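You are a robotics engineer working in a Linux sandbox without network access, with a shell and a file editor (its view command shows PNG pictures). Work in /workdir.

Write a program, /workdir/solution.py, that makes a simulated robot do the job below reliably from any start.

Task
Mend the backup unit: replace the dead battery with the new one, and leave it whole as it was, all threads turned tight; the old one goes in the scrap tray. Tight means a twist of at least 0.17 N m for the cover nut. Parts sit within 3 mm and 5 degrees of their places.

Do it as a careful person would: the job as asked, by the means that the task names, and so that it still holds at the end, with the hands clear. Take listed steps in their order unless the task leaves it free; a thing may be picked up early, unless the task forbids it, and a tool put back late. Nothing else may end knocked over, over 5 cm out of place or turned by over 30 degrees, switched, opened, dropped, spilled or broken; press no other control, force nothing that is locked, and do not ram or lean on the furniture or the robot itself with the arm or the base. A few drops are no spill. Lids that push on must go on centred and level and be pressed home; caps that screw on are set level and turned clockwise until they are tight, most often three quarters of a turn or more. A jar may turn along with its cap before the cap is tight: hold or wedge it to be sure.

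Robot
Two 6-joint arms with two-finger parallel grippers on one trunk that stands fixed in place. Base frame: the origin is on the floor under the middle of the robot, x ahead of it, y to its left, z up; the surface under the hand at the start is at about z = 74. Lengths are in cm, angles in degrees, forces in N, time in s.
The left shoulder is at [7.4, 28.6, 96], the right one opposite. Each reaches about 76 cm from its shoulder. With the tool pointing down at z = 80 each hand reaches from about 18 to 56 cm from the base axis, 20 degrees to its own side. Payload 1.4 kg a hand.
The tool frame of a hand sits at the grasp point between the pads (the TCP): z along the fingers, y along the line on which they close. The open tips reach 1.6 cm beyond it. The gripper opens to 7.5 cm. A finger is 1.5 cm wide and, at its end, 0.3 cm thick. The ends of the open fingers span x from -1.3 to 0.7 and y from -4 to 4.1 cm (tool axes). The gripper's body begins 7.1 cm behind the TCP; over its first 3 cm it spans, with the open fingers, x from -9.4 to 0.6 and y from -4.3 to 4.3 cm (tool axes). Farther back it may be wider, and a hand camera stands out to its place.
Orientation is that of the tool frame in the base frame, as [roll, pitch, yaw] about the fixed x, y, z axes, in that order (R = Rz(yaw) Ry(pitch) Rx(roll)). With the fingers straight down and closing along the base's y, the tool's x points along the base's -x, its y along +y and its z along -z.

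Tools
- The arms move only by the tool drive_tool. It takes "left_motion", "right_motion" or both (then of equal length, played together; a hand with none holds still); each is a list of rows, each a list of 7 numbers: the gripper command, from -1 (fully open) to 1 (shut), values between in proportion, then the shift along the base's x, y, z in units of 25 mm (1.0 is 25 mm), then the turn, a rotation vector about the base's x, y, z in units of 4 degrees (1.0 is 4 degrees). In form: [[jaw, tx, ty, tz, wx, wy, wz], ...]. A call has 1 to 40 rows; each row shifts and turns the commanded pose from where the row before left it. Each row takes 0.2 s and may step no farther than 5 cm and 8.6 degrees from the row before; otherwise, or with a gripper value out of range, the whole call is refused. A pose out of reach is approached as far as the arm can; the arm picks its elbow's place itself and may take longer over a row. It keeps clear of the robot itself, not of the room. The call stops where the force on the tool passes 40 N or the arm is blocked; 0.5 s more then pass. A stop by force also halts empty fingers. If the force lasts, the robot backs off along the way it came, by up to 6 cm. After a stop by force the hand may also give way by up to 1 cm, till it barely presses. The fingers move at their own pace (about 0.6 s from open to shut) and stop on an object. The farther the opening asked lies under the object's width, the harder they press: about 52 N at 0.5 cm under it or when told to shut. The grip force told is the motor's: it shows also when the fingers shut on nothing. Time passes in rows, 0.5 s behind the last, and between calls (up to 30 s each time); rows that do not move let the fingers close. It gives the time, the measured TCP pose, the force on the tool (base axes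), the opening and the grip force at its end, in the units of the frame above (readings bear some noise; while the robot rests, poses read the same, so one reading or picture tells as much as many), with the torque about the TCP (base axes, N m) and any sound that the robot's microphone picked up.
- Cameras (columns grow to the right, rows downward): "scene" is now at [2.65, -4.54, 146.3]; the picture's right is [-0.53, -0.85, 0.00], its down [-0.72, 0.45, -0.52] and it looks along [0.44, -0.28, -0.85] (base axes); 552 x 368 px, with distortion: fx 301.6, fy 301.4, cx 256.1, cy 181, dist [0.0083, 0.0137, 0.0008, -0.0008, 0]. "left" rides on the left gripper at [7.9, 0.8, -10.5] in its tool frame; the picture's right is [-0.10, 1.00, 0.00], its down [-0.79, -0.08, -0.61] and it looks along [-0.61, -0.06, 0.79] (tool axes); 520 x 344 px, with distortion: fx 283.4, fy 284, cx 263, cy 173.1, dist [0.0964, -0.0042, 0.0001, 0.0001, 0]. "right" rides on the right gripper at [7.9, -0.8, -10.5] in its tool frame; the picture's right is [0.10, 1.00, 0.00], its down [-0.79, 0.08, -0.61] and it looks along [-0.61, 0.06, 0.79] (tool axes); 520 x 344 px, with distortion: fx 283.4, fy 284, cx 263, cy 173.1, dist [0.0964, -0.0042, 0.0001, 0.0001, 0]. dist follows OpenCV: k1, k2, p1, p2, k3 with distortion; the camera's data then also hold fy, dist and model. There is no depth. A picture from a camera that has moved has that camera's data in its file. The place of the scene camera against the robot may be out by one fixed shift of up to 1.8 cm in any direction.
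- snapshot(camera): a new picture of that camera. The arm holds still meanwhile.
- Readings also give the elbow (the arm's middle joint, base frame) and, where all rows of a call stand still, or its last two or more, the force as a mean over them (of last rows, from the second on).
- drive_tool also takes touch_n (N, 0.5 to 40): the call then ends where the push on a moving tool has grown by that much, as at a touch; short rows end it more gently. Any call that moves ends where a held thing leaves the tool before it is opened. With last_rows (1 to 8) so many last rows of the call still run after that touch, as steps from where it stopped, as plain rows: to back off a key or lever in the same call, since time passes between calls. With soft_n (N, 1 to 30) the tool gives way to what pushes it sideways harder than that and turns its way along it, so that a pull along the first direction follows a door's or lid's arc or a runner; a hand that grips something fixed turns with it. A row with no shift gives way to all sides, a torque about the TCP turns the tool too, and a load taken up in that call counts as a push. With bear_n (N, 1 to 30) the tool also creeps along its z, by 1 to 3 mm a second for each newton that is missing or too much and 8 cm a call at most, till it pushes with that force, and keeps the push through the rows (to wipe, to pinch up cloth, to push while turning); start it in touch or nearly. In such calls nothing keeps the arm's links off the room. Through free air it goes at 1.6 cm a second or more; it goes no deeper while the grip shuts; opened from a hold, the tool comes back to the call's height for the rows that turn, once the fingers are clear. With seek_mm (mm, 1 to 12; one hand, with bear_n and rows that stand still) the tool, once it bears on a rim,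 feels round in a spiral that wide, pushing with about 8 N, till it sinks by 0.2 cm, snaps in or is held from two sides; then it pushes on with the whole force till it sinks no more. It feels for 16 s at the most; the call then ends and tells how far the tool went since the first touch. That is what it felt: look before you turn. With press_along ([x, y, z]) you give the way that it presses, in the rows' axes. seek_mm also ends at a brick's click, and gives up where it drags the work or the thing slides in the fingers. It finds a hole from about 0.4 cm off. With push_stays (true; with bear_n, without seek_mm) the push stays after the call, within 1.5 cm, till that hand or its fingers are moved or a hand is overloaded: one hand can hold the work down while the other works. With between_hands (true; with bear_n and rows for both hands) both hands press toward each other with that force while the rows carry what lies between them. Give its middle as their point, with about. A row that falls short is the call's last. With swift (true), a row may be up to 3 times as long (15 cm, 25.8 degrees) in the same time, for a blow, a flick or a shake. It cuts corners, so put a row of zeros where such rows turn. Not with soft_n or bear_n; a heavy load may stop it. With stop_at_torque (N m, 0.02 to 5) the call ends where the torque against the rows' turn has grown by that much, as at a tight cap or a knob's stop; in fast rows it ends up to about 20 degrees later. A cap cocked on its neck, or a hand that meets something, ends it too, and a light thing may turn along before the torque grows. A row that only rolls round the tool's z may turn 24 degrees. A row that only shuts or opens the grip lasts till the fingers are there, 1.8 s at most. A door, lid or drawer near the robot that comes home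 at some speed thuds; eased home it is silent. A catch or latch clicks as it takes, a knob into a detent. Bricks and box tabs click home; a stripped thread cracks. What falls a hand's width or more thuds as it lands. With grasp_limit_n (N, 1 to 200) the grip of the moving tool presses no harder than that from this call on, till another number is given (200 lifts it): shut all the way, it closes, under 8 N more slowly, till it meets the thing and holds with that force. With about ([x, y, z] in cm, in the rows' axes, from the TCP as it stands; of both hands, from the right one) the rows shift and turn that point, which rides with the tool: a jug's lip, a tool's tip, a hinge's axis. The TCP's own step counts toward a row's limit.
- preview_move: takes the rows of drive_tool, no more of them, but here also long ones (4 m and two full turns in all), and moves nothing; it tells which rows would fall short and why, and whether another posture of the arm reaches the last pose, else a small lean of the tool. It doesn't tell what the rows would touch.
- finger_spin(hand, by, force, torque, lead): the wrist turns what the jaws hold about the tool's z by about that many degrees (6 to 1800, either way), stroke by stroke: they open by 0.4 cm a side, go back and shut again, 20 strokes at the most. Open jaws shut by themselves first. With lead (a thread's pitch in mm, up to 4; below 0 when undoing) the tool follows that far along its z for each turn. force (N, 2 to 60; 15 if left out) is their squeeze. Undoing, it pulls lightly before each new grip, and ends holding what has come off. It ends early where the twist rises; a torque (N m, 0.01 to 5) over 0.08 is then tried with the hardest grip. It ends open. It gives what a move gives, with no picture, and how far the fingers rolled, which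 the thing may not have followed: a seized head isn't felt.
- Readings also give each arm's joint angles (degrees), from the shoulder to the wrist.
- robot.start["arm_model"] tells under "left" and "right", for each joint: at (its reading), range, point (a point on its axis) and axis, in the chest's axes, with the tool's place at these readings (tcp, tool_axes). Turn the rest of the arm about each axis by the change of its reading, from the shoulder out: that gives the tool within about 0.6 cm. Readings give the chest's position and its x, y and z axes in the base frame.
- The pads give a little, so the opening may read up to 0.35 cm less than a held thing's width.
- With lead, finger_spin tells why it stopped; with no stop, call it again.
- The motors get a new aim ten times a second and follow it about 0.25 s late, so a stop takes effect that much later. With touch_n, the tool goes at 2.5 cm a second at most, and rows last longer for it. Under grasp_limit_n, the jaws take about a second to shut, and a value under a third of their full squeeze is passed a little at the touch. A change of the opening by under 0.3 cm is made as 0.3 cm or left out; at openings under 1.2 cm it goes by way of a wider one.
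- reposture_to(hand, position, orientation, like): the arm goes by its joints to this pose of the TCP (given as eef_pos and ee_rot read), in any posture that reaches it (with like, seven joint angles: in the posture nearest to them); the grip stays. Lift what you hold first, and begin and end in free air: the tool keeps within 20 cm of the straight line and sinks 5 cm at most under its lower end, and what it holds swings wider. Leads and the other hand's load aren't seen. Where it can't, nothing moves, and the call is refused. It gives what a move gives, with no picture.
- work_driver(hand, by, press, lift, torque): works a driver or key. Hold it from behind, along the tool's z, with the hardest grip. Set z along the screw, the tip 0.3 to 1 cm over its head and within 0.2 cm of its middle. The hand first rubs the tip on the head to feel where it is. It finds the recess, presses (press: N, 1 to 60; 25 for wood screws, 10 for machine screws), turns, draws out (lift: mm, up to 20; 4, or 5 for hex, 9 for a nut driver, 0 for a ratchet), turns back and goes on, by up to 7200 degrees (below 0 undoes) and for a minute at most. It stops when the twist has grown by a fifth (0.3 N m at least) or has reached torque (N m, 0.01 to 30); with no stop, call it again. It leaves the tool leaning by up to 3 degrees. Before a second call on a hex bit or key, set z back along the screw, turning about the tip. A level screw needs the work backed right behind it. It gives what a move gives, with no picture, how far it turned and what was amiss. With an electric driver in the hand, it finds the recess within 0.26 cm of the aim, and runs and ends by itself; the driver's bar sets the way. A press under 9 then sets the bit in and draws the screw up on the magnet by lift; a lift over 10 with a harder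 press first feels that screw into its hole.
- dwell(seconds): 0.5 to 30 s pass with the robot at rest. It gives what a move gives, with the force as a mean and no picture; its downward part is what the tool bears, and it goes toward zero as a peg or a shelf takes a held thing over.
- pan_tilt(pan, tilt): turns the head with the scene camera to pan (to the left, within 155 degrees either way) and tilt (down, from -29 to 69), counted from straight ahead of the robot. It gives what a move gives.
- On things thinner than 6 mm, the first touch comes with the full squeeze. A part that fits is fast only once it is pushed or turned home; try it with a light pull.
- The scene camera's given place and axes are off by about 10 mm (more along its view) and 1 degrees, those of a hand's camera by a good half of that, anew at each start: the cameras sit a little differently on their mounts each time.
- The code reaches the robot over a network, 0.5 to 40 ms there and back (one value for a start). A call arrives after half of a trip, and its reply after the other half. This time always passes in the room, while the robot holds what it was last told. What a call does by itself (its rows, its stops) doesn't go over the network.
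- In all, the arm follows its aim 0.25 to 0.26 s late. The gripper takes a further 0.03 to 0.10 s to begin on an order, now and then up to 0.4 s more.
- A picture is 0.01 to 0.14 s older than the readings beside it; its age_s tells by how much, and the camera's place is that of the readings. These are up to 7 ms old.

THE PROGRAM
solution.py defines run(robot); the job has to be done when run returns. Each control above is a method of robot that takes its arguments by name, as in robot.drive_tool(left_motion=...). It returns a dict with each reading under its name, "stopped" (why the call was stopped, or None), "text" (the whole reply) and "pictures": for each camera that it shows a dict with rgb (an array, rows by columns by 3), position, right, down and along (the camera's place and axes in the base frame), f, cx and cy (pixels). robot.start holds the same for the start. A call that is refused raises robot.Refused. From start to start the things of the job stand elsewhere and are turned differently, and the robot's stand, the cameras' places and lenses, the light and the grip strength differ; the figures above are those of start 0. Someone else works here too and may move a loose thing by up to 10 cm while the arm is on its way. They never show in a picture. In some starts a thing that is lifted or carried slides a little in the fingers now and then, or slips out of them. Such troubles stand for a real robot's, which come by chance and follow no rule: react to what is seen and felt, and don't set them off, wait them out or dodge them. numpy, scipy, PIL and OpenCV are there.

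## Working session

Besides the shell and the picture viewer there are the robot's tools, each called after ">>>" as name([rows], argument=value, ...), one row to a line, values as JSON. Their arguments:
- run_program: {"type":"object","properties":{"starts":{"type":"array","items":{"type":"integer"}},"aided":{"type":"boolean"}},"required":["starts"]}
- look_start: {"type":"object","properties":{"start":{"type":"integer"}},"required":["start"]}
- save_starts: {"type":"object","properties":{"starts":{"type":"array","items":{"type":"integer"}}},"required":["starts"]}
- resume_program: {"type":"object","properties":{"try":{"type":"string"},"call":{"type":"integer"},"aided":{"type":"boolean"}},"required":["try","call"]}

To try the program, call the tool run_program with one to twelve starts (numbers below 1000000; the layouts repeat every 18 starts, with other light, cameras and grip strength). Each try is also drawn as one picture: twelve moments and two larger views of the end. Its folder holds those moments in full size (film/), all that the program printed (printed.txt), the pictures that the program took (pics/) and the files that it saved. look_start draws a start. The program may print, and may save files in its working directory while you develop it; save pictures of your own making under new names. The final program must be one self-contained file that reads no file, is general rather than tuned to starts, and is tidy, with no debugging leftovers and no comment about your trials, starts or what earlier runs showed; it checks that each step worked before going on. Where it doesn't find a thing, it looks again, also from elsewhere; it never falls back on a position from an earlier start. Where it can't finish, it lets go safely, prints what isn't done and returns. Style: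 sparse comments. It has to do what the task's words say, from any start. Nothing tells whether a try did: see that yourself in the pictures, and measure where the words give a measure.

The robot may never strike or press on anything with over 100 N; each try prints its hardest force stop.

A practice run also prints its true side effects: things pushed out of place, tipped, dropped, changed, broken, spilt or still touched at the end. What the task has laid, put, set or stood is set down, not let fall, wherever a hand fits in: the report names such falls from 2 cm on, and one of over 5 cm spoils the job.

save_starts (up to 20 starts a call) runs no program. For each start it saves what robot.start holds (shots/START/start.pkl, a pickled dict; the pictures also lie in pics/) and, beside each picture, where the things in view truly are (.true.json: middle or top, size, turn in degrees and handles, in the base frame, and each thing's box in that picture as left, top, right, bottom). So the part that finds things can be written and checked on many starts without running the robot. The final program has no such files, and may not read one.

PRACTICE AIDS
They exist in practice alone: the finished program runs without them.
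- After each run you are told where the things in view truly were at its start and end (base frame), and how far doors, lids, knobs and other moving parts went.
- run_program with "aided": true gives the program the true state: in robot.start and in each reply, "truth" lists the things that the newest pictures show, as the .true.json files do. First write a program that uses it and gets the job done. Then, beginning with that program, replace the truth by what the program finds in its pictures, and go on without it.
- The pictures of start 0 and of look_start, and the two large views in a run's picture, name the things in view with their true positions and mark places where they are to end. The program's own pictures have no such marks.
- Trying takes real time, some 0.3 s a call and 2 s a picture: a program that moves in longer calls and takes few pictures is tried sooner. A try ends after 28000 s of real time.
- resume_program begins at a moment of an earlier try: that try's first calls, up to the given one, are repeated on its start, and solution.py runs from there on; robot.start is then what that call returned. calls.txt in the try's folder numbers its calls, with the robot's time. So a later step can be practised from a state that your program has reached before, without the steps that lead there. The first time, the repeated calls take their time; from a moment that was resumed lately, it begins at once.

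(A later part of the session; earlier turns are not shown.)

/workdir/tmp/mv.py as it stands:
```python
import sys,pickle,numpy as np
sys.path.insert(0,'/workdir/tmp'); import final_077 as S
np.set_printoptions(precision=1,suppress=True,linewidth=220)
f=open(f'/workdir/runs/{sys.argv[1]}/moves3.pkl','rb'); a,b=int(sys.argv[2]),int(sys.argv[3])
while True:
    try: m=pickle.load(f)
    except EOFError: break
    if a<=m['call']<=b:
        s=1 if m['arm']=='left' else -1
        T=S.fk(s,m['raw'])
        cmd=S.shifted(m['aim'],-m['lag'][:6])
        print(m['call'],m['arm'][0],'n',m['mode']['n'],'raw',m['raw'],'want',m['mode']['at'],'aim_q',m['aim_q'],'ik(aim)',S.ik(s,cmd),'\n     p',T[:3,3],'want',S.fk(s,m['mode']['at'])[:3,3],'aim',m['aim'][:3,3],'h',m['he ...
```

View /workdir/runs/095_start745/film.png

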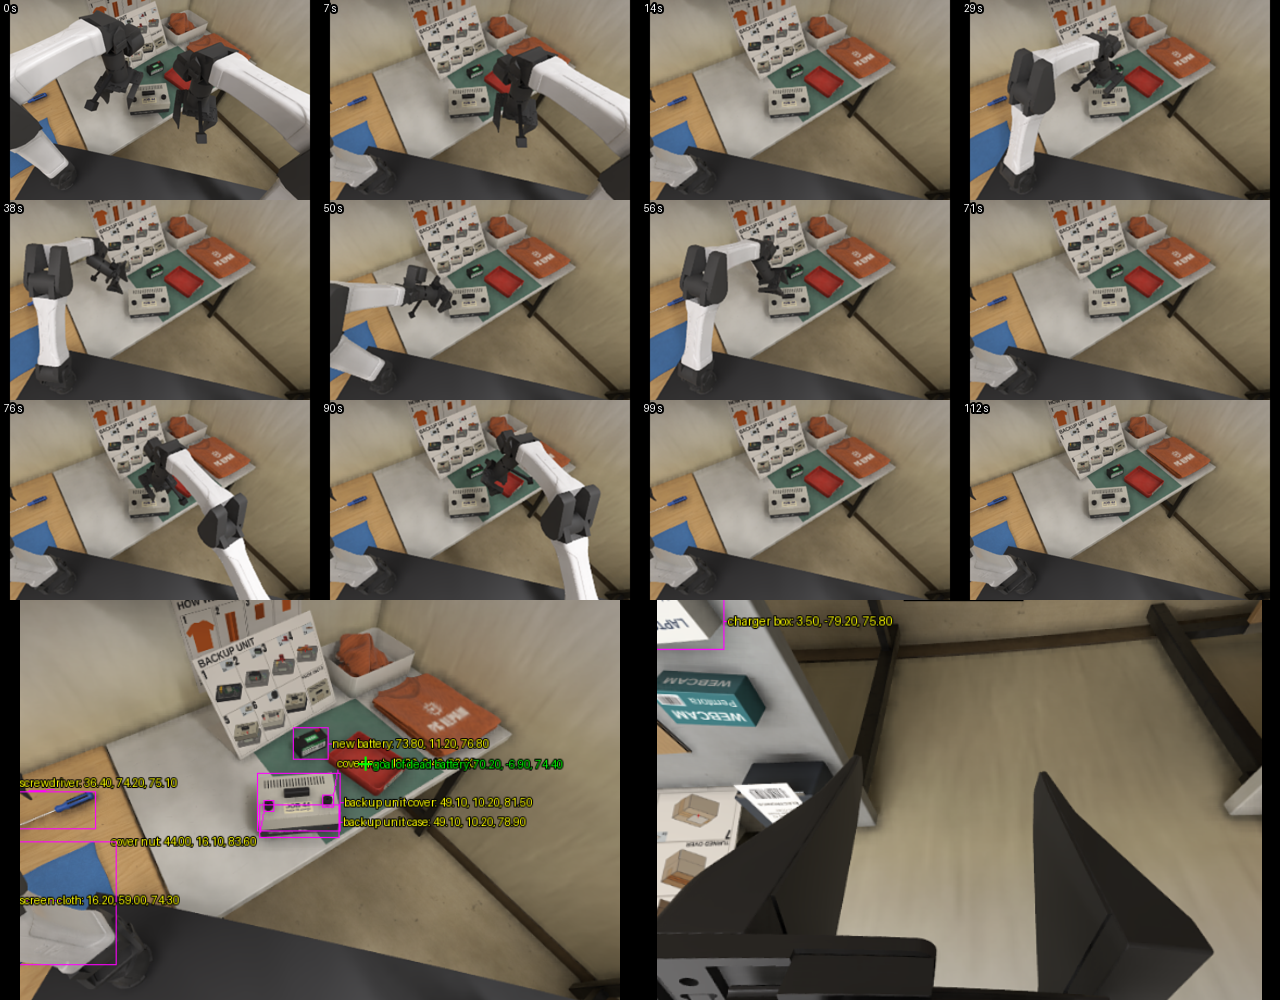

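```bash
cd /workdir && cut -c1-160 runs/095_start745/calls.txt | tail -30; ls runs/095_start745/pics; cat src/g_plan.py; grep -n "push\|route\|see new\|spot" runs/094_start709/log.txt | head -30
```

```text
19 29.2 s snapshot
20 32.6 s drive_tool
21 32.7 s snapshot
22 38.1 s drive_tool
23 38.2 s snapshot
24 45.3 s drive_tool
25 45.4 s snapshot
26 50.5 s drive_tool
27 50.5 s snapshot
28 56.4 s drive_tool
29 56.4 s snapshot
30 64.0 s drive_tool
31 64.0 s snapshot
32 71.1 s drive_tool
33 76.1 s drive_tool
34 76.1 s snapshot
35 80.3 s drive_tool
36 80.4 s snapshot
37 83.6 s drive_tool
38 83.7 s snapshot
39 87.0 s drive_tool
40 87.0 s snapshot
41 90.1 s drive_tool
42 90.2 s snapshot
43 93.9 s drive_tool
44 93.9 s snapshot
45 99.0 s drive_tool
46 103.3 s drive_tool
47 103.4 s snapshot
48 111.8 s drive_tool
000_left.json
000_left.png
000_right.json
000_right.png
000_scene.json
000_scene.png
002_scene.json
002_scene.png
004_left.json
004_left.png
009_left.json
009_left.png
012_right.json
012_right.png
017_right.json
017_right.png
019_scene.json
019_scene.png
022_left.json
022_left.png
024_left.json
024_left.png
027_left.json
027_left.png
030_left.json
030_left.png
033_left.json
033_left.png
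036_left.json
036_left.png
039_left.json
039_left.png
043_right.json
043_right.png
046_right.json
046_right.png
049_right.json
049_right.png
051_right.json
051_right.png
054_right.json
054_right.png
056_right.json
056_right.png
060_left.json
060_left.png
# ---------------------------------------------------------------- planning

HOVER = 4.0
BERTH, NARROW_BERTH = 1.5, 0.5
DRAG_OPENING = 4.5
SIGHT = np.linspace((6.5, 0, -14), (0, 0, 1.5), 10, False)  # from the hovering hand's camera to what it will grip


class Leg:
    """One carry: which arm takes the thing how, and where it puts it."""

    def __init__(self, arm, grip, start, target, final, cost):
        self.arm, self.grip, self.start, self.target = arm, grip, start, target @ grip.tipped
        self.final, self.cost = final, cost

    def claim(self, thing):
        """Points that the hand and the thing take up at either end."""
        points = np.vstack([apply(self.grip.T, hand_with_fingers(self.grip.opening)), thing.points])
        return np.vstack([apply(self.start, points), apply(self.target, points)])


class Terrain:
    """What a hand that moves one thing has to keep clear of, and where the thing may be put."""

    def __init__(self, bare, clutter, placed, claims=(), berth=BERTH):
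        built = heights(placed)
        layer = np.maximum(built, clutter)
        self.wider, self.wide = grown(layer, 3) + 1.5, grown(layer, berth) + 0.6 * berth
        self.tight = grown(np.where(layer > 0, layer, -0.7), 0.5)
        self.bare = bare & (built == 0)
        self.ceiling = np.full(layer.shape, 50, 'f4')
        for P in claims:
            np.minimum.at(self.ceiling, cells(P), P[:, 2] - TABLE)
        self.ceiling = -grown(-self.ceiling, 2.5)

    def crowding(self, T, opening, graze=np.inf):
        """The cost of the things near each tool pose T; graze is that of fingers that might touch them."""
        clear, fingers = clearance(self.wide, T, HAND), clearance(self.tight, T, finger_points(opening + 1))
        cost = np.where(clear > 0, 1 / (np.abs(clear) + 0.9), np.inf) + np.where(fingers < 0.1, graze, 0)
        free = cost < np.inf
        cost[free] += 2 * (clearance(self.wider, T[free], HAND) < 0)
        if graze == np.inf:
            cost[free] += 5 * (clearance(self.tight, T[free], SIGHT) < 0)
        return cost

    def effort(self, arm, T, opening, lift, graze=np.inf):
        """The cost of each tool pose T; infinite where it or the lift from it is out of reach or blocked."""
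        room = np.minimum(arm.room(T), arm.room(raised(T, lift)))
        cost = np.where(room > 3, 25 / np.maximum(room, 3), np.inf)
        cost[room > 3] += self.crowding(T[room > 3], opening, graze)
        return cost

    def ease(self, arms, grips, places):
        """How well the best of the grips can be had on a thing at each of the places; it goes on below zero."""
        best = np.full(len(places), -200.0)
        for arm, grip in itertools.product(arms, grips):
            T = places @ grip.T
            room = np.minimum(arm.room(T), arm.room(raised(T, HOVER))).clip(None, 20) - grip.cost
            k = np.flatnonzero(room > best)
            k = k[self.crowding(T[k], grip.opening) < np.inf]
            best[k] = room[k]
        return best

    def margin(self, thing, places):
        """How far the thing keeps within the bare table at each of the places."""
        return depth_in(self.bare)[cells(apply(places.astype('f4'), thing.points))].min(-1)

    def spots(self, thing):
        """Poses in which the thing can lie on bare table, and their costs."""
        corners = apply(thing.rest, thing.shape.blocks().reshape(-1, 3))
        low, high = corners.min(0), corners.max(0)
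        x, y = combos(*(np.linspace(a, b, int((b - a) / 2) + 2) for a, b in zip(low[:2], high[:2])))
        margin = depth_in(self.bare & (self.ceiling > high[2] + 1))
        i, j = 3 * np.array(np.nonzero(margin[:156:3, ::3] > 1.8))
        k, yaw = combos(np.arange(len(i)), np.arange(0, 360, 15))
        T = standing(XS[i[k]], YS[j[k]], yaw)
        least = margin[cells(apply(T.astype('f4'), np.c_[x, y, 0 * x]))].min(1)
        return T[least > 1.8] @ thing.rest, 6 / least[least > 1.8].clip(0, 6)


def tray_margin(T):
    """How far a battery with the pose T in the tray keeps from its walls."""
    return ([7.2, 9.2] - np.abs(apply(T, DEAD.blocks()[0])[..., :2])).min((-1, -2))


def tray_spots(tray):
    T = standing(*combos(np.arange(-4, 4.1), np.arange(-6, 6.1), np.arange(0, 360, 10)), 0.4)
    T = T[tray_margin(T) > 1.6]
    return tray @ T, 6 / tray_margin(T)


def plan_route(arms, terrain, thing, goals, goal_costs, seated=None, relay=True, held=None):
    """The cheapest carries that bring the thing to one of the goals, by way of the table if need be.

    A goal in the unit comes with the terrain `seated`. With held = (arm, grip) the thing is in that hand."""
    def efforts(ways, places, within=None):
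        ground, *limits = (within, thing.lift, 0) if within else (terrain, HOVER)
        return np.array([ground.effort(arm, places @ (g.tipped @ g.T), g.opening, *limits) for arm, g in ways])

    def grip_costs(ways):
        return np.array([grip.cost for _, grip in ways])

    ways = [(arm, grip) for arm in arms for grip in thing.grips if not grip.skew and not grip.roll]
    if held:
        first, first_cost = [held], np.zeros((1, 1))
    else:
        first = ways if thing.inside else list(itertools.product(arms, thing.upper_grips()))
        limits = (thing.lift, 8 * thing.astray) if thing.inside or thing.astray else (HOVER,)
        cost = np.array([g.cost + terrain.effort(arm, thing.T[None] @ g.T, g.opening, *limits)[0] for arm, g in first])
        first, first_cost = list(itertools.compress(first, cost < np.inf)), cost[cost < np.inf, None]
    if not first or not len(goals):
        return []
    cost = first_cost + efforts(first, goals, seated) + goal_costs
    if not relay:  # what is put aside should not lie at arm's length
        cost += [(norm(goals[:, :2, 3] - shoulder(arm.side)[:2]) - 55).clip(0) / 4 for arm, _ in first]
    cost[[bool(seated and (grip.skew or grip.roll)) for _, grip in first]] = np.inf
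    i, goal = np.unravel_index(cost.argmin(), cost.shape)
    best, least = [Leg(*first[i], thing.T, goals[goal], True, cost[i, goal])], cost[i, goal]
    if relay and least > 7:
        spots, spot_costs = terrain.spots(thing)
        if len(spots):
            table, first_table = efforts(ways, spots), efforts(first, spots)
            ends, onward, stages = goals, efforts(ways, goals, seated) + goal_costs, []
            for _ in range(2):
                total = table + (onward.min(1) + grip_costs(ways) + 3)[:, None]
                stages.insert(0, (total.argmin(0), onward.argmin(1), ends))
                value = total.min(0) + spot_costs
                cost = first_cost + first_table + value
                i, spot = np.unravel_index(cost.argmin(), cost.shape)
                if cost[i, spot] < least:
                    least = cost[i, spot]
                    best = [Leg(*first[i], thing.T, spots[spot], False, least)]
                    for way_at, end_of, places in stages:
                        way = way_at[spot]
                        spot = end_of[way]
                        best.append(Leg(*ways[way], best[-1].target, places[spot], places is goals, least))
                ends, onward = spots, table + value
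    return best if least < np.inf else []


def dragged(point, move):
    """How a battery moves, in its own frame, when that point on it is dragged along."""
    T, lever = np.eye(4), np.array([-point[1], point[0]])
    for _ in range(8):
        step = np.linalg.solve(np.eye(2) + np.outer(lever, lever) / 24, (move @ T[:3, :3])[:2] / 8)
        T = T @ standing(*step, np.degrees(step @ lever / 24), 0)
    return T


@functools.cache
def possible_drags():
    """In a battery's frame: tool poses with the upper pad on its top, the moves and their outcomes."""
    turn, lean, roll = combos(np.arange(0, 360, 10), (55, 60), (-90, 90))
    R = down(turn, lean) @ rz(roll)
    across = DRAG_OPENING * R[:, :, 1] * np.sign(R[:, 2:, 1])
    moves = [length * rz(way)[:, 0] for way in range(0, 360, 20) for length in (3.6, 7)]
    moves = np.array([move for move in moves if abs(move[1]) < 3.7])  # more might tip it over
    found = []
    for point in itertools.product((-3.6, 3.6), (-0.8, 0.8), [5.2]):
        lower_tip = point - across + np.reshape([-1, 0, 1], (3, 1, 1)) * R[:, :, 0]
        clear = (np.abs(lower_tip[..., :2]) - [4.85, 2.15]).max(-1).min(0) > 0.7
        starts = pose(R, point - across / 2 - 1.6 * R[:, :, 2])
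        found.append((starts[clear], moves, [dragged(point, move) for move in moves]))
    return found


def drags(arm, terrain, battery, place, slid):
    """The drags that the arm can give a battery at that place: cost, arm, start, end and outcome."""
    for starts, moves, outcomes in possible_drags():
        starts, outcomes = place @ starts, place @ outcomes
        costs = terrain.effort(arm, starts, DRAG_OPENING, HOVER) / 4
        k = np.argsort(costs)[:min(12, np.isfinite(costs).sum())]
        if len(k):
            ends = pose(p=moves @ place[:3, :3].T)[:, None] @ starts[k]
            costs = costs[k] + terrain.effort(arm, ends, DRAG_OPENING, HOVER) / 4
            costs += 1.5 * unit(moves)[:, :1] ** 4  # lengthwise it slides less easily
            for way in slid:
                costs += 5 * (unit(moves) @ (way @ place[:3, :3])).clip(0)[:, None] ** 4
            for cost, end, outcome, margin in zip(costs, ends, outcomes, terrain.margin(battery, outcomes)):
                if cost.min() < np.inf and margin > 0.7:
                    yield 1 + cost.min(), arm, starts[k[cost.argmin()]], end[cost.argmin()], outcome


def plan_drag(arms, terrain, battery, slid):
    """The first of a few drags that bring a battery well within reach; gives arm, start, end and outcome.

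    slid lists the directions in which the pad has slid off."""
    chains = [(0, None, battery.T)]
    for _ in range(6 if battery.T[2, 2] > 0.9 else 0):
        longer = [(cost + more, first or drag, drag[-1]) for cost, first, place in chains for arm in arms
                  for more, *drag in drags(arm, terrain, battery, place, slid)]
        if not longer:
            break
        longer.sort(key=lambda chain: -chain[0])
        chains = list({(*np.round(c[2][:2, 3] / 1.2), round(yaw_of(c[2]) / 6)): c for c in longer}.values())
        costs, places = np.array([chain[0] for chain in chains]), np.array([chain[2] for chain in chains])
        farther = pose(p=unit(places[:, :3, 3] * [1, 1, 0])) @ places
        ease = np.minimum(*(terrain.ease(arms, battery.upper_grips(), T) for T in (places, farther)))
        order = np.argsort(costs - ease.clip(None, 10))
        if ease[order[0]] > 3:
            return chains[order[0]][1]
        chains = [chains[i] for i in order[:16]]
    raise Trouble(f'the {battery.name} is out of reach')


class Stroke:
    """How an arm works a nut: its grip, and the tool's yaws at either end of a stroke and where it has most room."""

    def __init__(self, arm, grip, low, high, best):
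        self.arm, self.grip, self.low, self.high, self.best = arm, grip, low, high, best
        self.axis = None

    def at(self, yaw):
        return self.axis @ pose(rz(yaw)) @ self.grip.T

    def yaw(self):
        return self.low + (yaw_of(inv(self.axis) @ self.arm.T @ inv(self.grip.T)) - self.low + 60) % 360 - 60

    def turn(self, end, step, **options):
        """Turns the tool about the nut's axis to the yaw `end`."""
        start = self.yaw()
        yaws = start + (end - start) * eased(abs(end - start) / step)
        return self.arm.follow(self.arm.ik(self.at(yaws)), swift=True, **options)

    def let_go(self):
        self.arm.relax()
        self.arm.grip(self.grip.opening)


def plan_stroke(ways, terrain, nut, seat):
    found, yaws = [], np.arange(-360, 360, 5)
    for arm, grip in ways:
        T = seat @ pose(rz(yaws)) @ grip.T
        room = np.minimum(arm.room(T), arm.room(raised(T, 2)))
        free = np.isfinite(terrain.effort(arm, T, grip.opening, nut.lift, 0)) & (room > 7)
        for bend in (62, 52, 44, 36):
            good = free & (arm.ik(raised(T, 1))[:, 2] > bend)
            run = max((r[good[r]] for r in np.split(np.arange(len(yaws)), np.flatnonzero(~good))), key=len)
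            if len(run) > 8:
                trim = max(0, len(run) - 43) // 2
                run = run[trim:len(run) - trim]
                low, high, best = yaws[[run[0], run[-1], run[3 + room[run[3:]].argmax()]]]
                cost = 600 / (high - low) + abs(grip.lean - 15) / 20 + (62 - bend) / 8
                found.append((cost, Stroke(arm, grip, low, high, best)))
    if not found:
        raise Trouble(f'no arm can turn the {nut.name}')
    return min(found, key=lambda f: f[0])[1]


10:17 16 spot backup unit 0.77 (array([47.45, 10.  , 74.88]), np.float64(-72.0)) err [-1.67 -0.19  0.93  1.01]
11:17 16 spot new battery 0.69 (array([73.28, 11.59, 73.98]), np.float64(-46.0)) err [-0.53  0.4  -0.02  1.15]
12:17 16 spot scrap tray 0.74 (array([69.96, -7.02, 74.16]), np.float64(-32.0)) err [-0.24 -0.03  0.16  1.86]
70:47 100 see new battery 0.40 fit 0.83 417 like 0.83 [-0.66 -0.46  0.09 -0.11 -0.12 -0.77] err [0.56 0.17 0.09 0.38]
72:47 100 route new battery l x-3.0 yaw-0 lean60/0 ->(52,44,-15) c20.1 ; l x0.0 yaw-0 lean20/0 ->(47,10,-73) c20.1
75:50 113 see new battery 0.40 fit 0.58 67 like 0.84 [-0.28 -0.12  0.23  0.06 -0.13  0.25] err [0.28 0.04 0.23 0.63]
76:50 113 see new battery 1.50 fit 0.69 57 like 0.84 [-0.35 -0.14  0.27  0.58 -0.06 -0.8 ] err [ 0.21 -0.    0.27 -0.41]
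87:66 136 see new battery 0.40 fit 0.70 53 like 0.80 [-0.09  0.12  0.25  0.35  0.13 -0.19] err [ 0.15  0.41  0.25 -0.45]
88:66 136 route new battery l x0.0 yaw-0 lean20/0 ->(47,10,-73) c2.0
89:66 136 route dead battery r x-1.5 yaw180 lean48/0 ->(69,-8,-153) c12.7
90:66 136 route cover l x0.0 yaw-0 lean24/0 ->(36,29,30) c4.5
135:130 273 route left nut l x0.0 yaw-0 lean15/0 ->(57,29,0) c2.6
208:239 452 route right nut l x-0.1 yaw0 lean30/0 ->(39,50,75) c3.0
216:247 464 route cover l x0.0 yaw-0 lean24/0 ->(36,29,30) c4.5
232:262 492 route clamp bar l x0.0 yaw90 lean16/0 ->(32,52,-120) c4.7
249:277 515 route contact bridge l x0.0 yaw90 lean16/0 ->(62,20,-150) c5.1
266:295 541 route dead battery r x-1.5 yaw180 lean48/0 ->(69,-8,-153) c12.7
285:316 577 route new battery l x0.0 yaw-0 lean20/0 ->(47,10,-73) c2.0
289:320 587 see new battery 0.40 fit 0.90 212 like 0.83 [ 0.04 -0.14  0.07 -0.07  0.32  0.34] err [ 0.19  0.29  0.07 -0.1 ]
311:337 610 route contact bridge l x0.0 yaw90 lean16/0 ->(52,11,-73) c2.1
343:364 647 route clamp bar l x0.0 yaw90 lean16/0 ->(46,9,-73) c1.8
372:387 682 route cover l x0.0 yaw-0 lean24/0 ->(49,10,-73) c2.4
```

```bash
cd /workdir && python build.py && cat src/e_ground.py && ls src/ dev; ls runs/094_start709 | head -40; cat tmp/near.py | head -30
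```

```text
2179 lines
# ---------------------------------------------------------------- the ground and what stands on it

CELL = 0.5
XS, YS = np.arange(0, 115, CELL), np.arange(-85, 85, CELL)
# Log red and blue over green of the mat, the bench and wood, against the unit's cover.
SURFACE_TINTS = [((-0.255, -0.04), 0.08), ((-0.005, 0.03), 0.06), ((0.165, -0.29), 0.085)]


def cells(P):
    return (np.round((P[..., 0] - XS[0]) / CELL).astype(int).clip(0, len(XS) - 1),
            np.round((P[..., 1] - YS[0]) / CELL).astype(int).clip(0, len(YS) - 1))


def paint(layer, points, value):
    cv2.fillConvexPoly(layer, cv2.convexHull(np.transpose(cells(points)[::-1]).astype('i4')), float(value))


def grown(layer, radius):
    size = 2 * round(radius / CELL) + 1
    return cv2.dilate(layer, cv2.getStructuringElement(cv2.MORPH_ELLIPSE, (size, size)))


def depth_in(mask):
    return cv2.distanceTransform(mask.astype('u1'), cv2.DIST_L2, 5) * CELL


def heights(placed):
    layer = np.zeros((len(XS), len(YS)), 'f4')
    for corners in sorted((b for shape, T in placed for b in apply(T, shape.blocks())), key=lambda b: b[:, 2].max()):
        paint(layer, corners, corners[:, 2].max() - TABLE)
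    return layer


def closed(mask, radius):
    return depth_in(depth_in(~mask) <= radius) > radius


def bare_ground(view, case, placed):
    """Where the picture shows bare table top, and how high the unknown things behind it may be."""
    def covered(points):
        eye, layer = view.camera[:3, 3], np.zeros(shown.shape, 'u1')
        for P in points:
            shadow = eye + (P - eye) * (eye[2] - TABLE) / (eye[2] - P[:, 2:])
            paint(layer, np.vstack([P[P[:, 2] < TABLE + 12], shadow]), 1)
        return grown(layer, 1.5) > 0

    colour, shown = view.flat(XS, YS, TABLE)
    colour = cv2.GaussianBlur(colour, (0, 0), 0.8)
    known = covered([apply(T, shape.blocks().reshape(-1, 3)) for shape, T in placed])
    plain = (norm(np.dstack(np.gradient(colour, axis=(0, 1)))) < 0.08) & shown & ~known
    blank = np.transpose(combos(np.r_[-9:-4, 5:10], np.arange(-1.5, 2.1, 0.5), [COVER_TOP]))
    colour -= np.median(sample(view.log, view.project(apply(inv(view.camera) @ case, blank))[None])[0], 0)
    tint = cv2.GaussianBlur(colour[..., ::2] - colour[..., 1:2], (0, 0), 1.5)
    mat, bench, wood = (plain & (norm(tint - t) < spread) for t, spread in SURFACE_TINTS)
    bench &= colour[..., 1] > -0.35
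    # Paper looks like the bench: keep only wide stretches, and keep off the rim of what lies behind them.
    bench, wood = (~closed(~(closed(m, 1.1) | known), 3.4) for m in (bench, wood))
    bare = closed(mat | bench | wood | known, 2.1)
    labels = cv2.connectedComponents(bare.astype('u1'))[1]
    bare &= np.isin(labels, labels[known])
    if (bare & ~known).sum() * CELL ** 2 < 500:
        raise Trouble('the bench is not seen')
    grid = np.stack(np.meshgrid(XS, YS, indexing='ij'), -1)
    behind = np.any([bare[cells(grid * k)] for k in np.arange(0.3, 0.95, 0.02)], 0)
    clutter = behind & shown & ~bare
    clutter |= bench & ~known & (depth_in(depth_in(clutter) < 3) < 6.5)
    return bare & ~clutter, np.minimum(1.4 * depth_in(clutter), 27)


def hand_points():
    """Points on the outside of the gripper's body, the camera and the wrist, in tool axes."""
    body = np.transpose(combos(np.linspace(-9.4, 0.6, 6), np.linspace(-4.3, 4.3, 5), (-7.1, -10)))
    camera = [(x, y, z) for x, z in ((6.3, -10), (7.9, -10), (9.7, -11.2), (10.3, -12.6)) for y in (-2.2, 0, 2.2)]
    bracket = np.transpose(combos((2, 4), (-1.5, 1.5), (-12,)))
    angle, z = combos(np.radians(range(0, 360, 45)), (-14, -18, -22, -26))
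    return np.vstack([body, camera, bracket, np.c_[4.5 * np.cos(angle) - 4.4, 4.5 * np.sin(angle), z]])


def finger_points(width):
    profile = finger(1, width)
    back = np.array([(-3, 1.3, -1.6), (-5, 2, -3.2), (-3, 2.5, -4.8), (-6.5, 2.5, -4.5), (-7.5, 0.5, -4.8)])
    points = np.vstack([*np.linspace(profile[:6], profile[1:7], 3, False), back + [0, width / 2, 0]])
    return np.vstack([points, points * [1, -1, 1]])


def hand_with_fingers(width):
    return np.vstack([HAND, finger_points(width)])


def clearance(layer, T, points):
    """Least height of the points, carried by each pose T, over the layer."""
    P = apply(T.astype('f4'), points)
    return (P[..., 2] - TABLE - layer[cells(P)]).min(-1)


HAND = hand_points()


dev:
__pycache__
arm.py
ba.py
base.py
ex.py
fing.py
hooks.py
lay.py
models.py
sol.py
trk.py
x_cam.py

src/:
a_geometry.py
c_vision.py
d_parts.py
e_ground.py
f_arm.py
g_plan.py
h_bench.py
i_job.py
calls.txt
ck_00.pkl
ck_01.pkl
ck_02.pkl
ck_03.pkl
ck_04.pkl
ck_05.pkl
ck_06.pkl
ck_07.pkl
ck_08.pkl
ck_09.pkl
ck_10.pkl
ck_11.pkl
ck_12.pkl
ck_13.pkl
ck_14.pkl
film
film.png
log.txt
marks002.pkl
marks003.pkl
marks004.pkl
marks005.pkl
marks006.pkl
marks007.pkl
marks008.pkl
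marks009.pkl
marks010.pkl
marks011.pkl
marks012.pkl
marks013.pkl
marks014.pkl
marks015.pkl
marks016.pkl
marks017.pkl
marks018.pkl
marks019.pkl
marks020.pkl
marks021.pkl
marks022.pkl
import re,glob,sys,numpy as np
def vecs(l): return [np.array(v.split(),float) for v in re.findall(r'\[([-\d\s.e+]*)\]',l)]
for d in sorted(sum((glob.glob(f'/workdir/runs/{a}_*') for a in sys.argv[1:]),[])):
    L=open(d+'/log.txt').read().splitlines(); out=[]
    for i,l in enumerate(L):
        w=l.split()
        if len(w)<3: continue
        k=w[2]
        if k in('TROUBLE','DROPPED','SHORT','bad') or (k=='STOPPED' and 'torque' not in l): out.append(l[:120])
        elif k=='put' and ' put ' not in L[i+1] and (vecs(l)[0][2]>.55 or np.abs(vecs(l)[1]).max()>14): out.append(l[:130])
        elif k=='reach' and np.linalg.norm(vecs(l)[0][:3])>.42: out.append(l[:120])
        elif k=='above' and int(re.search(r'above \D*(\d+)',l).group(1))>=2: out.append(l[:60])
        elif k=='seat' and float(re.search(r'seat \D*([\d.]+)',l).group(1))<.55: out.append(l[:100])
        elif k=='gauge' and float(re.search(r'fit ([\d.]+)',l).group(1))<.5: out.append(l[:120])
        elif k=='route' and 'NONE' in l and 'new battery' not in l: out.append(l[:80])
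        elif k in('lift','landed','rubbed','press') and np.abs(vecs(l)[1]).max()>17: out.append(l[:130])
    print(d[-12:],*out[:9],sep='\n    ')
```

>>> run_program(starts=[745], aided=true)

```text
start 745: the program ran to its end; ended at 112 s after 48 calls; force stops 0; side effects: none; picture: runs/096_start745/film.png
truly, at the start (base frame, cm): backup unit case middle [49.1, 10.2, 78.9], turned -73.0 degrees; new battery middle [73.8, 11.2, 76.8], turned -47.0 degrees; backup unit cover middle [49.1, 10.2, 81.5], turned -73.0 degrees; cover nut middle [44.0, 16.1, 83.6], turned -73.0 degrees; cover nut middle [48.3, 2.4, 83.6], turned -73.0 degrees; scrap tray top [70.2, -6.9, 74.4], turned -34.0 degrees
truly, at the end (base frame, cm): backup unit case middle [49.1, 10.2, 78.9], turned -73.0 degrees; new battery middle [73.8, 11.2, 76.8], turned -47.0 degrees; backup unit cover middle [49.1, 10.2, 81.5], turned -73.0 degrees; cover nut middle [44.0, 16.1, 83.6], turned -73.0 degrees; cover nut middle [48.3, 2.4, 83.6], turned -73.0 degrees; scrap tray top [70.2, -6.9, 74.4], turned -34.0 degrees; screen cloth middle [16.2, 59.0, 74.3], its own corners [[17.2, 44.7, 74.3], [30.3, 59.4, 74.3], [15.5, 72.7, 74.3], [2.4, 57.9, 74.3]], 100% lying open; screwdriver middle [36.4, 74.2, 75.1], turned -135.0 degrees; charger box middle [3.5, -79.2, 75.8], turned -131.0 degrees
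Traceback (most recent call last):
  File "solution.py", line 2173, in run
    job.persist(*step)
    ~~~~~~~~~~~^^^^^^^
  File "solution.py", line 1619, in persist
    return action(*arguments)
  File "solution.py", line 2044, in prepare
    self.draw_nearer()
    ~~~~~~~~~~~~~~~~^^
  File "solution.py", line 2019, in draw_nearer
    arm, start, end, after = plan_drag(self.arms, self.terrain(battery), battery, self.slid)
                             ~~~~~~~~~^^^^^^^^^^^^^^^^^^^^^^^^^^^^^^^^^^^^^^^^^^^^^^^^^^^^^^
  File "solution.py", line 1302, in plan_drag
    raise Trouble(f'the {battery.name} is out of reach')
<run_path>.Trouble: the new battery is out of reach
Stopped: the new battery is out of reach. Not done: bring the new battery within reach; take off the left nut; take off the right nut; take off the cover; take off the clamp bar; take off the contact bridge; put the dead battery in the scrap tray; fit the new battery; fit the contact bridge; fit the clamp bar; fit the cover; tighten the left nut; tighten the right nut; clear the hands.
```

```bash
cd /workdir && cut -c1-220 runs/096_start745/log.txt | sed -n '8,200p' | grep -v "travel\|calibration view" | head -50; ls runs/096_start745 | grep -v marks | head -30; sed -n '/def checkpoint/,/^def [a-q]/p' dev/hooks.py; sed -n '/def restore/,$p' dev/hooks.py | head -40; cat tmp/g9.py | head -50
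```

```text
15 15 mount 0.86 [ 0.2  -0.54  0.05  0.5  -1.08  0.44]
17 16 snap 1 scene
17 16 spot backup unit 0.99 (array([49.2 , 11.14, 73.15]), np.float64(-73.0)) err [ 0.11  0.96 -0.79 -0.19]
17 16 spot new battery 0.86 (array([73.14, 11.82, 73.72]), np.float64(-47.0)) err [-0.63  0.62 -0.28 -0.27]
17 16 spot scrap tray 0.74 (array([68.8 , -6.43, 74.17]), np.float64(-33.0)) err [-1.4   0.46  0.17  1.49]
19 29 snap 2 left
19 29 offset [ 0.04 -0.02 -0.02 -0.51  1.24 -0.67 -0.36 -0.26 -0.01  0.05 -0.04 -0.01 -0.01 -0.67  4.78] rms [0.   0.   0.04 0.04 0.03 0.01] err [0.1  0.29 0.05 4.59]
21 33 snap 3 left
21 33 offset [ 0.02  0.05  0.31 -0.68  0.24 -4.74 -0.23 -0.36  0.09  0.23 -0.26 -0.   -0.08 -1.01  0.71] rms [0.43 0.   0.05 0.13 0.29 0.31] err [ 0.04 -0.05  0.05  0.52]
23 38 snap 4 left
23 38 offset [ 0.01  0.13  0.36 -0.76  0.06 -4.84 -0.32 -0.24  0.11  0.25 -0.35 -0.   -0.22 -0.94  0.55] rms [0.41 0.42 0.13 0.23 0.2  0.18] err [-0.1   0.03  0.05  0.36]
25 46 snap 5 left
25 46 offset [ 0.01  0.24  0.39 -0.77  0.04 -4.76 -0.2  -0.23  0.1   0.3  -0.5  -0.   -0.1  -0.93  0.57] rms [0.31 0.41 0.21 0.22 0.26 0.23] err [0.01 0.04 0.05 0.38]
27 51 snap 6 left
27 51 offset [ 0.01  0.32  0.44 -0.83  0.04 -4.69 -0.21 -0.24  0.13  0.25 -0.55 -0.   -0.12 -0.93  0.59] rms [0.24 0.4  0.2  0.3  0.33 0.26] err [-0.01  0.03  0.05  0.4 ]
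29 57 snap 7 left
29 57 offset [ 0.01  0.27  0.43 -0.81  0.02 -4.66 -0.14 -0.2   0.12  0.32 -0.55 -0.   -0.04 -0.9   0.6 ] rms [0.33 0.36 0.2  0.37 0.36 0.26] err [0.07 0.06 0.05 0.41]
31 64 snap 8 left
31 64 offset [ 0.01  0.26  0.4  -0.79  0.02 -4.71 -0.18 -0.13  0.14  0.32 -0.49 -0.   -0.08 -0.81  0.57] rms [0.36 0.4  0.24 0.43 0.36 0.25] err [0.04 0.15 0.05 0.38]
34 76 snap 9 right
34 76 offset [-0.05  0.18  0.15  4.72  1.01  0.35  1.39  0.84  0.01 -0.11  0.07 -0.01 -0.    0.   -0.  ] rms [3.17 0.17 0.89 0.22 0.59 0.26] err [0.04 0.15 0.05 0.38]
36 81 snap 10 right
36 81 offset [ 0.09  0.16 -0.03  5.03  1.    0.53  1.72  0.27 -0.06 -0.09  0.08  0.02 -0.    0.   -0.  ] rms [0.95 0.18 0.86 0.44 0.49 0.46] err [0.04 0.16 0.05 0.38]
38 84 snap 11 right
38 84 offset [-0.04  0.1  -0.03  5.14  0.74  0.46  1.74  0.3  -0.18 -0.15 -0.08 -0.01 -0.    0.   -0.  ] rms [0.57 0.31 0.63 0.4  0.33 0.27] err [0.04 0.16 0.05 0.38]
40 87 snap 12 right
40 87 offset [-0.03  0.09 -0.04  5.14  0.71  0.47  1.75  0.27 -0.21 -0.15 -0.07 -0.01 -0.    0.   -0.  ] rms [0.48 0.27 0.48 0.35 0.28 0.23] err [0.04 0.16 0.05 0.38]
42 91 snap 13 right
42 91 offset [ 0.    0.08 -0.07  5.13  0.72  0.53  1.76  0.22 -0.24 -0.2  -0.09  0.   -0.    0.   -0.  ] rms [0.44 0.23 0.39 0.3  0.3  0.25] err [0.04 0.16 0.05 0.38]
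42 91 head error [0.08 0.81 0.  ]
44 95 snap 14 right
44 95 see scrap tray 0.40 fit 0.38 342 like 0.66 [ 1.03 -0.11  0.28  0.39  0.27 -0.5 ] err [-0.44 -0.46  0.28  0.98]
44 95 see scrap tray 1.50 fit 0.44 347 like 0.67 [ 1.7   0.26 -0.08 -0.7  -0.58 -1.22] err [ 0.21 -0.06 -0.03  0.26]
47 104 snap 15 left
47 104 see new battery 0.40 fit 0.86 425 like 0.82 [ 1.17  0.49  0.12  0.18 -0.31  0.46] err [0.42 0.28 0.12 0.2 ]
47 104 === STEP 1 bring the new battery within reach cpu 19
47 104 route new battery NONE
47 104 route new battery NONE
47 104 route new battery NONE
47 104 route new battery NONE
47 104 TROUBLE the new battery is out of reach
47 104 route new battery NONE
47 104 route new battery NONE
47 104 route new battery NONE
47 104 route new battery NONE
47 104 TROUBLE the new battery is out of reach
47 104 route new battery NONE
47 104 route new battery NONE
47 104 route new battery NONE
47 104 route new battery NONE
calls.txt
ck_00.pkl
ck_01.pkl
film
film.png
log.txt
moves3.pkl
pics
printed.txt
snap000.pkl
snap001.pkl
snap002.pkl
snap003.pkl
snap004.pkl
snap005.pkl
snap006.pkl
snap007.pkl
snap008.pkl
snap009.pkl
snap010.pkl
snap011.pkl
snap012.pkl
snap013.pkl
snap014.pkl
snap015.pkl
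solution.py
tracks.pkl
def checkpoint(job,i,name):
    log('=== STEP',i,name,'cpu %.0f'%(time.process_time()-DEV['t0']))
    r=job.link.readings
    pickle.dump((i,r['clock'],r['left_eef_pos'],r['right_eef_pos'],state(job),DEV['calls']),open('ck_%02d.pkl'%i,'wb'))
def load_state(job,s):
def restore(job,g):
    r=job.link.readings
    if r['clock']<1: return 0
    for f in sorted(glob.glob('/workdir/runs/*/ck_*.pkl'),reverse=True):
        i,c,l,rr,s,n=pickle.load(open(f,'rb'))
        if abs(c-r['clock'])<.15 and np.abs(np.r_[l,rr]-np.r_[r['left_eef_pos'],r['right_eef_pos']]).max()<.1:
            load_state(job,s); DEV['calls']=n; log('restored',f); return i
    raise RuntimeError('no checkpoint')
def keep_track(view,job,kind,thing,T,spread,others,frame,match):
    keep_marks(view)
    names={id(t.shape):t.name for t in job.things}
    keep('tracks',dict(n=view.n,kind=kind,thing=thing.name,inside=[t.name for t in job.things if t.inside],T=T,spread=spread,others=[(names[id(s)],U) for s,U in others],frame=frame,out=match.T,fit=match.fit))
from mv import *
rows=[]
for d in sorted(glob.glob('/workdir/runs/0[4-6]*')):
    if not os.path.exists(d+'/moves3.pkl'): continue
    clean={'left':True,'right':True}; last={}
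    for m in many(d+'/moves3.pkl'):
        a=m['arm']; s=1 if a=='left' else -1
        blocked=bool(m['stopped']) and 'blocked' in m['stopped']
        if clean[a] and m['mode'] and (m['mode']['push']>=6.5 or m['weight']>5) and m['mode']['n']:
            aim=shifted(m['aim'],-m['lag'][:6]); at=m['mode']['at'] if blocked else m['raw']
            g=gap(fk(s,at),aim); dq=ik(s,aim)-at
            if norm(g[:3])>7.3 or blocked: rows.append((norm(g[:3]),norm(g[3:]),blocked,d[14:],m['call'],dq.round(1),m['mode']['push'],m['weight']))
        if m['stopped']: clean[a]=False
for r in sorted(rows,key=lambda r:r[0]): print('%.1f %.0f'%r[:2],'B' if r[2] else '-',*r[3:])
```

```bash
cd /workdir && cat dev/hooks.py | head -70; grep -l "ck_01" tmp/*.py; sed -n '/^def make_battery/,$p' src/d_parts.py; sed -n '/^class Grip/,/^def make_nut/p' src/d_parts.py
```

```text
import pickle, os, time, glob, numpy as np, cv2
np.set_printoptions(precision=2, suppress=True, linewidth=200)
DEV=dict(n=0, calls=0, clock=0, truth=[], f=None, t0=time.process_time())
def log(*a):
    if DEV['f'] is None: DEV['f']=open('log.txt','a')
    print('%d %.0f'%(DEV['calls'],DEV['clock']), *[('%.2f'%x if isinstance(x,(float,np.floating)) else x) for x in a], file=DEV['f'], flush=True)
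def keep(name, obj):
    with open(name+'.pkl','ab') as f: pickle.dump(obj,f)
def note_call(r):
    DEV['calls']+=1; DEV['clock']=r.get('clock',DEV['clock']); DEV['truth']=r.get('truth',DEV['truth'])
def keep_view(v, cam, r, **k):
    v.n=DEV['n']; v.cam=cam
    pickle.dump(dict(cam=cam,pic=v.picture,camera=v.camera,hidden=np.packbits(v.hidden),truth=DEV['truth'],r={a:b for a,b in r.items() if a not in('pictures','truth','text','arm_model')},**k),open('snap%03d.pkl'%DEV['n'],'wb'))
    log('snap',DEV['n'],cam); DEV['n']+=1
def keep_marks(v):
    if hasattr(v,'n') and hasattr(v,'marks'): pickle.dump(v.marks,open('marks%03d.pkl'%v.n,'wb'))
NAMES={'backup unit':'backup unit case','left nut':'cover nut','right nut':'cover nut','cover':'backup unit cover'}
def error(name,T,shape):
    best=None
    for t in DEV['truth'] or []:
        if t['name']==NAMES.get(name,name):
            P=shape.blocks().reshape(-1,3); c=(P.min(0)+P.max(0))/2
            if name=='backup unit': c[2]=4.95
            if 'top' in t: c[2]=.4
            d=np.r_[T[:3,:3]@c+T[:3,3]-t.get('centre',t.get('top')),(np.degrees(np.arctan2(T[1,0],T[0,0]))-t['yaw']+180)%360-180]
            if best is None or np.abs(d[:3]).sum()<np.abs(best[:3]).sum(): best=d
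    return best
def show_route(route):
    return ' ; '.join('%s x%.1f yaw%.0f lean%.0f/%.0f ->(%.0f,%.0f,%.0f) c%.1f'%(l.arm.name[0],l.grip.T[0,3],np.degrees(np.arctan2(-l.grip.T[0,1],l.grip.T[1,1])),l.grip.lean,l.grip.skew+l.grip.roll,*l.target[:2,3],np.degrees(np.arctan2(l.target[1,0],l.target[0,0])),l.cost) for l in route) or 'NONE'
def state(job):
    s={k:v for k,v in job.__dict__.items() if isinstance(v,(np.ndarray,float,int))}
    s['_arms']=[{k:v for k,v in a.__dict__.items() if k not in('link','load','hold')} for a in job.arms]
    s['_things']=[{k:getattr(t,k) for k in('T','inside','claims','astray')} for t in job.things]
    return s
def checkpoint(job,i,name):
    log('=== STEP',i,name,'cpu %.0f'%(time.process_time()-DEV['t0']))
    r=job.link.readings
    pickle.dump((i,r['clock'],r['left_eef_pos'],r['right_eef_pos'],state(job),DEV['calls']),open('ck_%02d.pkl'%i,'wb'))
def load_state(job,s):
    s=dict(s)
    for a,d in zip(job.arms,s.pop('_arms')): a.__dict__.update(d)
    for t,d in zip(job.things,s.pop('_things')): t.__dict__.update(d)
    job.__dict__.update(s)
def restore(job,g):
    r=job.link.readings
    if r['clock']<1: return 0
    for f in sorted(glob.glob('/workdir/runs/*/ck_*.pkl'),reverse=True):
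        i,c,l,rr,s,n=pickle.load(open(f,'rb'))
        if abs(c-r['clock'])<.15 and np.abs(np.r_[l,rr]-np.r_[r['left_eef_pos'],r['right_eef_pos']]).max()<.1:
            load_state(job,s); DEV['calls']=n; log('restored',f); return i
    raise RuntimeError('no checkpoint')
def keep_track(view,job,kind,thing,T,spread,others,frame,match):
    keep_marks(view)
    names={id(t.shape):t.name for t in job.things}
    keep('tracks',dict(n=view.n,kind=kind,thing=thing.name,inside=[t.name for t in job.things if t.inside],T=T,spread=spread,others=[(names[id(s)],U) for s,U in others],frame=frame,out=match.T,fit=match.fit))
tmp/g1.py
tmp/h1.py
tmp/h2.py
tmp/h6.py
tmp/ps.py
tmp/x_tip.py
def make_battery(name, shape):
    grips = [Grip((x, 0, z), yaw, lean, width, abs(x) / 2, roll=roll)
             for roll, z, width in ((0, 4.4, 4.3), (-90, 3.7, 5.3), (90, 3.7, 5.3), (180, 4.4, 4.3))
             for x in (-3, -1.5, 0, 1.5, 3) for yaw in (0, 180) for lean in (-8, 0, 10, 20, 30, 40, 48, 55, 60)]
    grips += [Grip((x, -skew / 90, 4.2 - abs(skew) / 60), yaw, lean, 4.3, abs(x) / 2 + 7 + abs(skew) / 6, skew)
              for x in (-3, 0, 3) for yaw in (0, 180) for lean in (0, 15, 30, 40) for skew in (-24, -12, 12, 24)]
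    return Thing(name, shape, 5.5, (0, -2.2, 0.8), grips, lift=6, entry=2.1)


class Grip:
    """The tool's pose on a part. With a skew it is turned about the part's length, and the pads meet it askew.

    With a roll it is for a battery that lies rolled so far; that is put down tipped, to settle on its next face."""

    def __init__(self, point, yaw, lean, width, cost=0.0, skew=0, roll=0):
        self.T = inv(rolled(roll)) @ pose(rx(skew) @ down(yaw, lean), point)
        self.lean, self.skew, self.roll = lean, skew, roll
        self.up, self.tipped = rx(roll)[2], rolled(roll - 62 * np.sign(roll))
        self.width, self.opening = width, min(width + (1.6 if roll else 2.2) + abs(skew) / 12, 7.5)
        self.cost = cost + abs(lean - 8) / 25 + max(0, lean - 40) / 4

    def turned(self, angle):
        grip = copy.copy(self)
        grip.T = pose(rz(angle)) @ self.T
        return grip


class Thing:
    def __init__(self, name, shape, weight=0.0, seat=(0, 0, 0), grips=(), lift=0.0, entry=0.0, rest=np.eye(4)):
        self.name, self.shape, self.weight, self.grips = name, shape, weight, list(grips)
        self.seat, self.rest = pose(p=seat), rest  # its pose in the unit, and when lying on a table
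        self.lift, self.entry = lift, entry  # heights over the seat: clear of its guides, meeting them
        self.T, self.hunch, self.claims, self.tried = None, [], [], []
        self.inside, self.astray = False, False  # astray: it has fallen and may lie anyhow
        corners = shape.blocks().reshape(-1, 3)
        low, high = corners.min(0), corners.max(0)
        self.points = np.transpose(combos(*np.linspace(low, high, 7).T[:2], [low[2]]))

    def upper_grips(self):
        """The grips that suit the face that it lies on."""
        return [grip for grip in self.grips if self.T[2, :3] @ grip.up > 0.6]

    def shun(self, grip):
        """Makes a grip that failed, and those like it, a later choice."""
        for other in self.grips:
            other.cost += 3 * (norm(gap(other.T, grip.T) / np.repeat([1.2, 20], 3)) < 1)


def make_nut(name, stud):
```

```bash
cd /workdir && cat tmp/ps.py; echo ------; cat tmp/h6.py | head -40
```

```text
# offline dry run of the planner with noise: python ps.py seed mover part/parts
from g1 import *
import sol, sys, collections
LOG=[]
sol.log=lambda *a:LOG.append(' '.join(str(x) for x in a))
class Dry(Job):
    def jitter(s,T,k=1): return pose(p=np.r_[s.rng.normal(0,.3*k,2),0])@T@pose(rz(s.rng.normal(0,1.0*k)))
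    def moved(s,thing):
        if thing is s.victim and not thing.inside and thing.T is not None:
            s.victim=None; ter=s.terrain(thing)
            for _ in range(100):
                T=pose(p=rz(s.rng.uniform(0,360))@[s.rng.uniform(4,10),0,0])@thing.T
                if ter.margin(thing,T[None])[0]>.5: thing.T=T; LOG.append(f'MOVED {thing.name} {T[:2,3].round()} {yaw_of(T):.0f}'); s.was=LOG[-1]; raise Trouble('moved')
    def carry(s,thing,leg,goal):
        if not leg.arm.load: s.moved(thing)
        s.legs+=1; s.leans.append(leg.grip.lean); leg.arm.load=None; thing.claims=[]
        if leg.final and goal is s.case: thing.inside=True; s.note(s.case,s.jitter(s.case.T,.3))
        else: thing.inside=False; s.note(thing,s.jitter(leg.target))
    def draw_nearer(s):
        s.drags+=1; after=plan_drag(s.arms,s.terrain(s.new),s.new,())[3]
        s.new.T=s.jitter(shifted(s.new.T,.8*gap(s.new.T,after)),1.5)
    def unscrew(s,nut):
        st=plan_stroke(itertools.product(s.arms,nut.grips),s.terrain(nut),nut,nut.T)
        nut.inside=False; st.arm.load,st.arm.hold=nut,st.grip; s.move(nut)
    def take(s,thing,arm,grip): s.moved(thing); raise StopIteration
    def screw(s,nut):
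        try: s.start_nut(nut)
        except StopIteration: nut.inside=True; s.note(s.case,s.case.T)
    def survey(s): pass
    def withdraw(s,*a): pass
if not os.path.exists('ps_data.pkl'):
    D=[]
    for st,v,j in data():
        r=[d for d in sorted(glob.glob(f'/workdir/runs/*_start{st}')) if os.path.exists(d+'/ck_01.pkl') and os.path.exists(d+'/snap001.pkl')][-1]
        s=pickle.load(open(r+'/ck_01.pkl','rb'))[4]
        if 'base' in s['_arms'][0]: D.append((st,[t.T for t in j.things],[(a['offset'],a['base']) for a in s['_arms']],bare_ground(v,j.case.T,j.placed())))
    pickle.dump(D,open('ps_data.pkl','wb'))
def dry(d,seed,mover):
    st,Ts,arms,ground=d; j=job(st%18); j.__class__=Dry; LOG.clear()
    for t,T in zip(j.things,Ts): t.T=T
    for a,(o,b) in zip(j.arms,arms): a.offset,a.base=o,b
    j.bare,j.clutter=ground[0].copy(),ground[1]; j.rng=np.random.default_rng([seed,st]); j.legs=j.drags=0; j.leans=[]; j.was=''
    j.victim=[j.new,j.new,j.cover,j.bar,j.bridge,*j.nuts][j.rng.integers(7)] if mover else None
    for name,*step in j.steps():
        try: j.persist(*step)
        except Trouble as e: return j,f'FAIL {name}: {e} {j.was}'
    return j,''
if __name__=='__main__':
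    seed,mover=int(sys.argv[1]),int(sys.argv[2]); a,b=map(int,sys.argv[3].split('/')); n=0
    for d in pickle.load(open('ps_data.pkl','rb'))[a::b]:
        t=time.time(); j,out=dry(d,seed,mover)
        print(d[0],d[0]%18,'legs',j.legs,'drags',j.drags,'leans',*j.leans,'t%.0f'%(time.time()-t),out,flush=True)
------
from off import *
import sol
j=job(14); i,c,l,rr,s,n=pickle.load(open('/workdir/runs/029_start32/ck_01.pkl','rb')); load_state(j,s)
sol.log=lambda *a:print(*a)
try: sol.drag(j,4,4)
except AttributeError: pass
```

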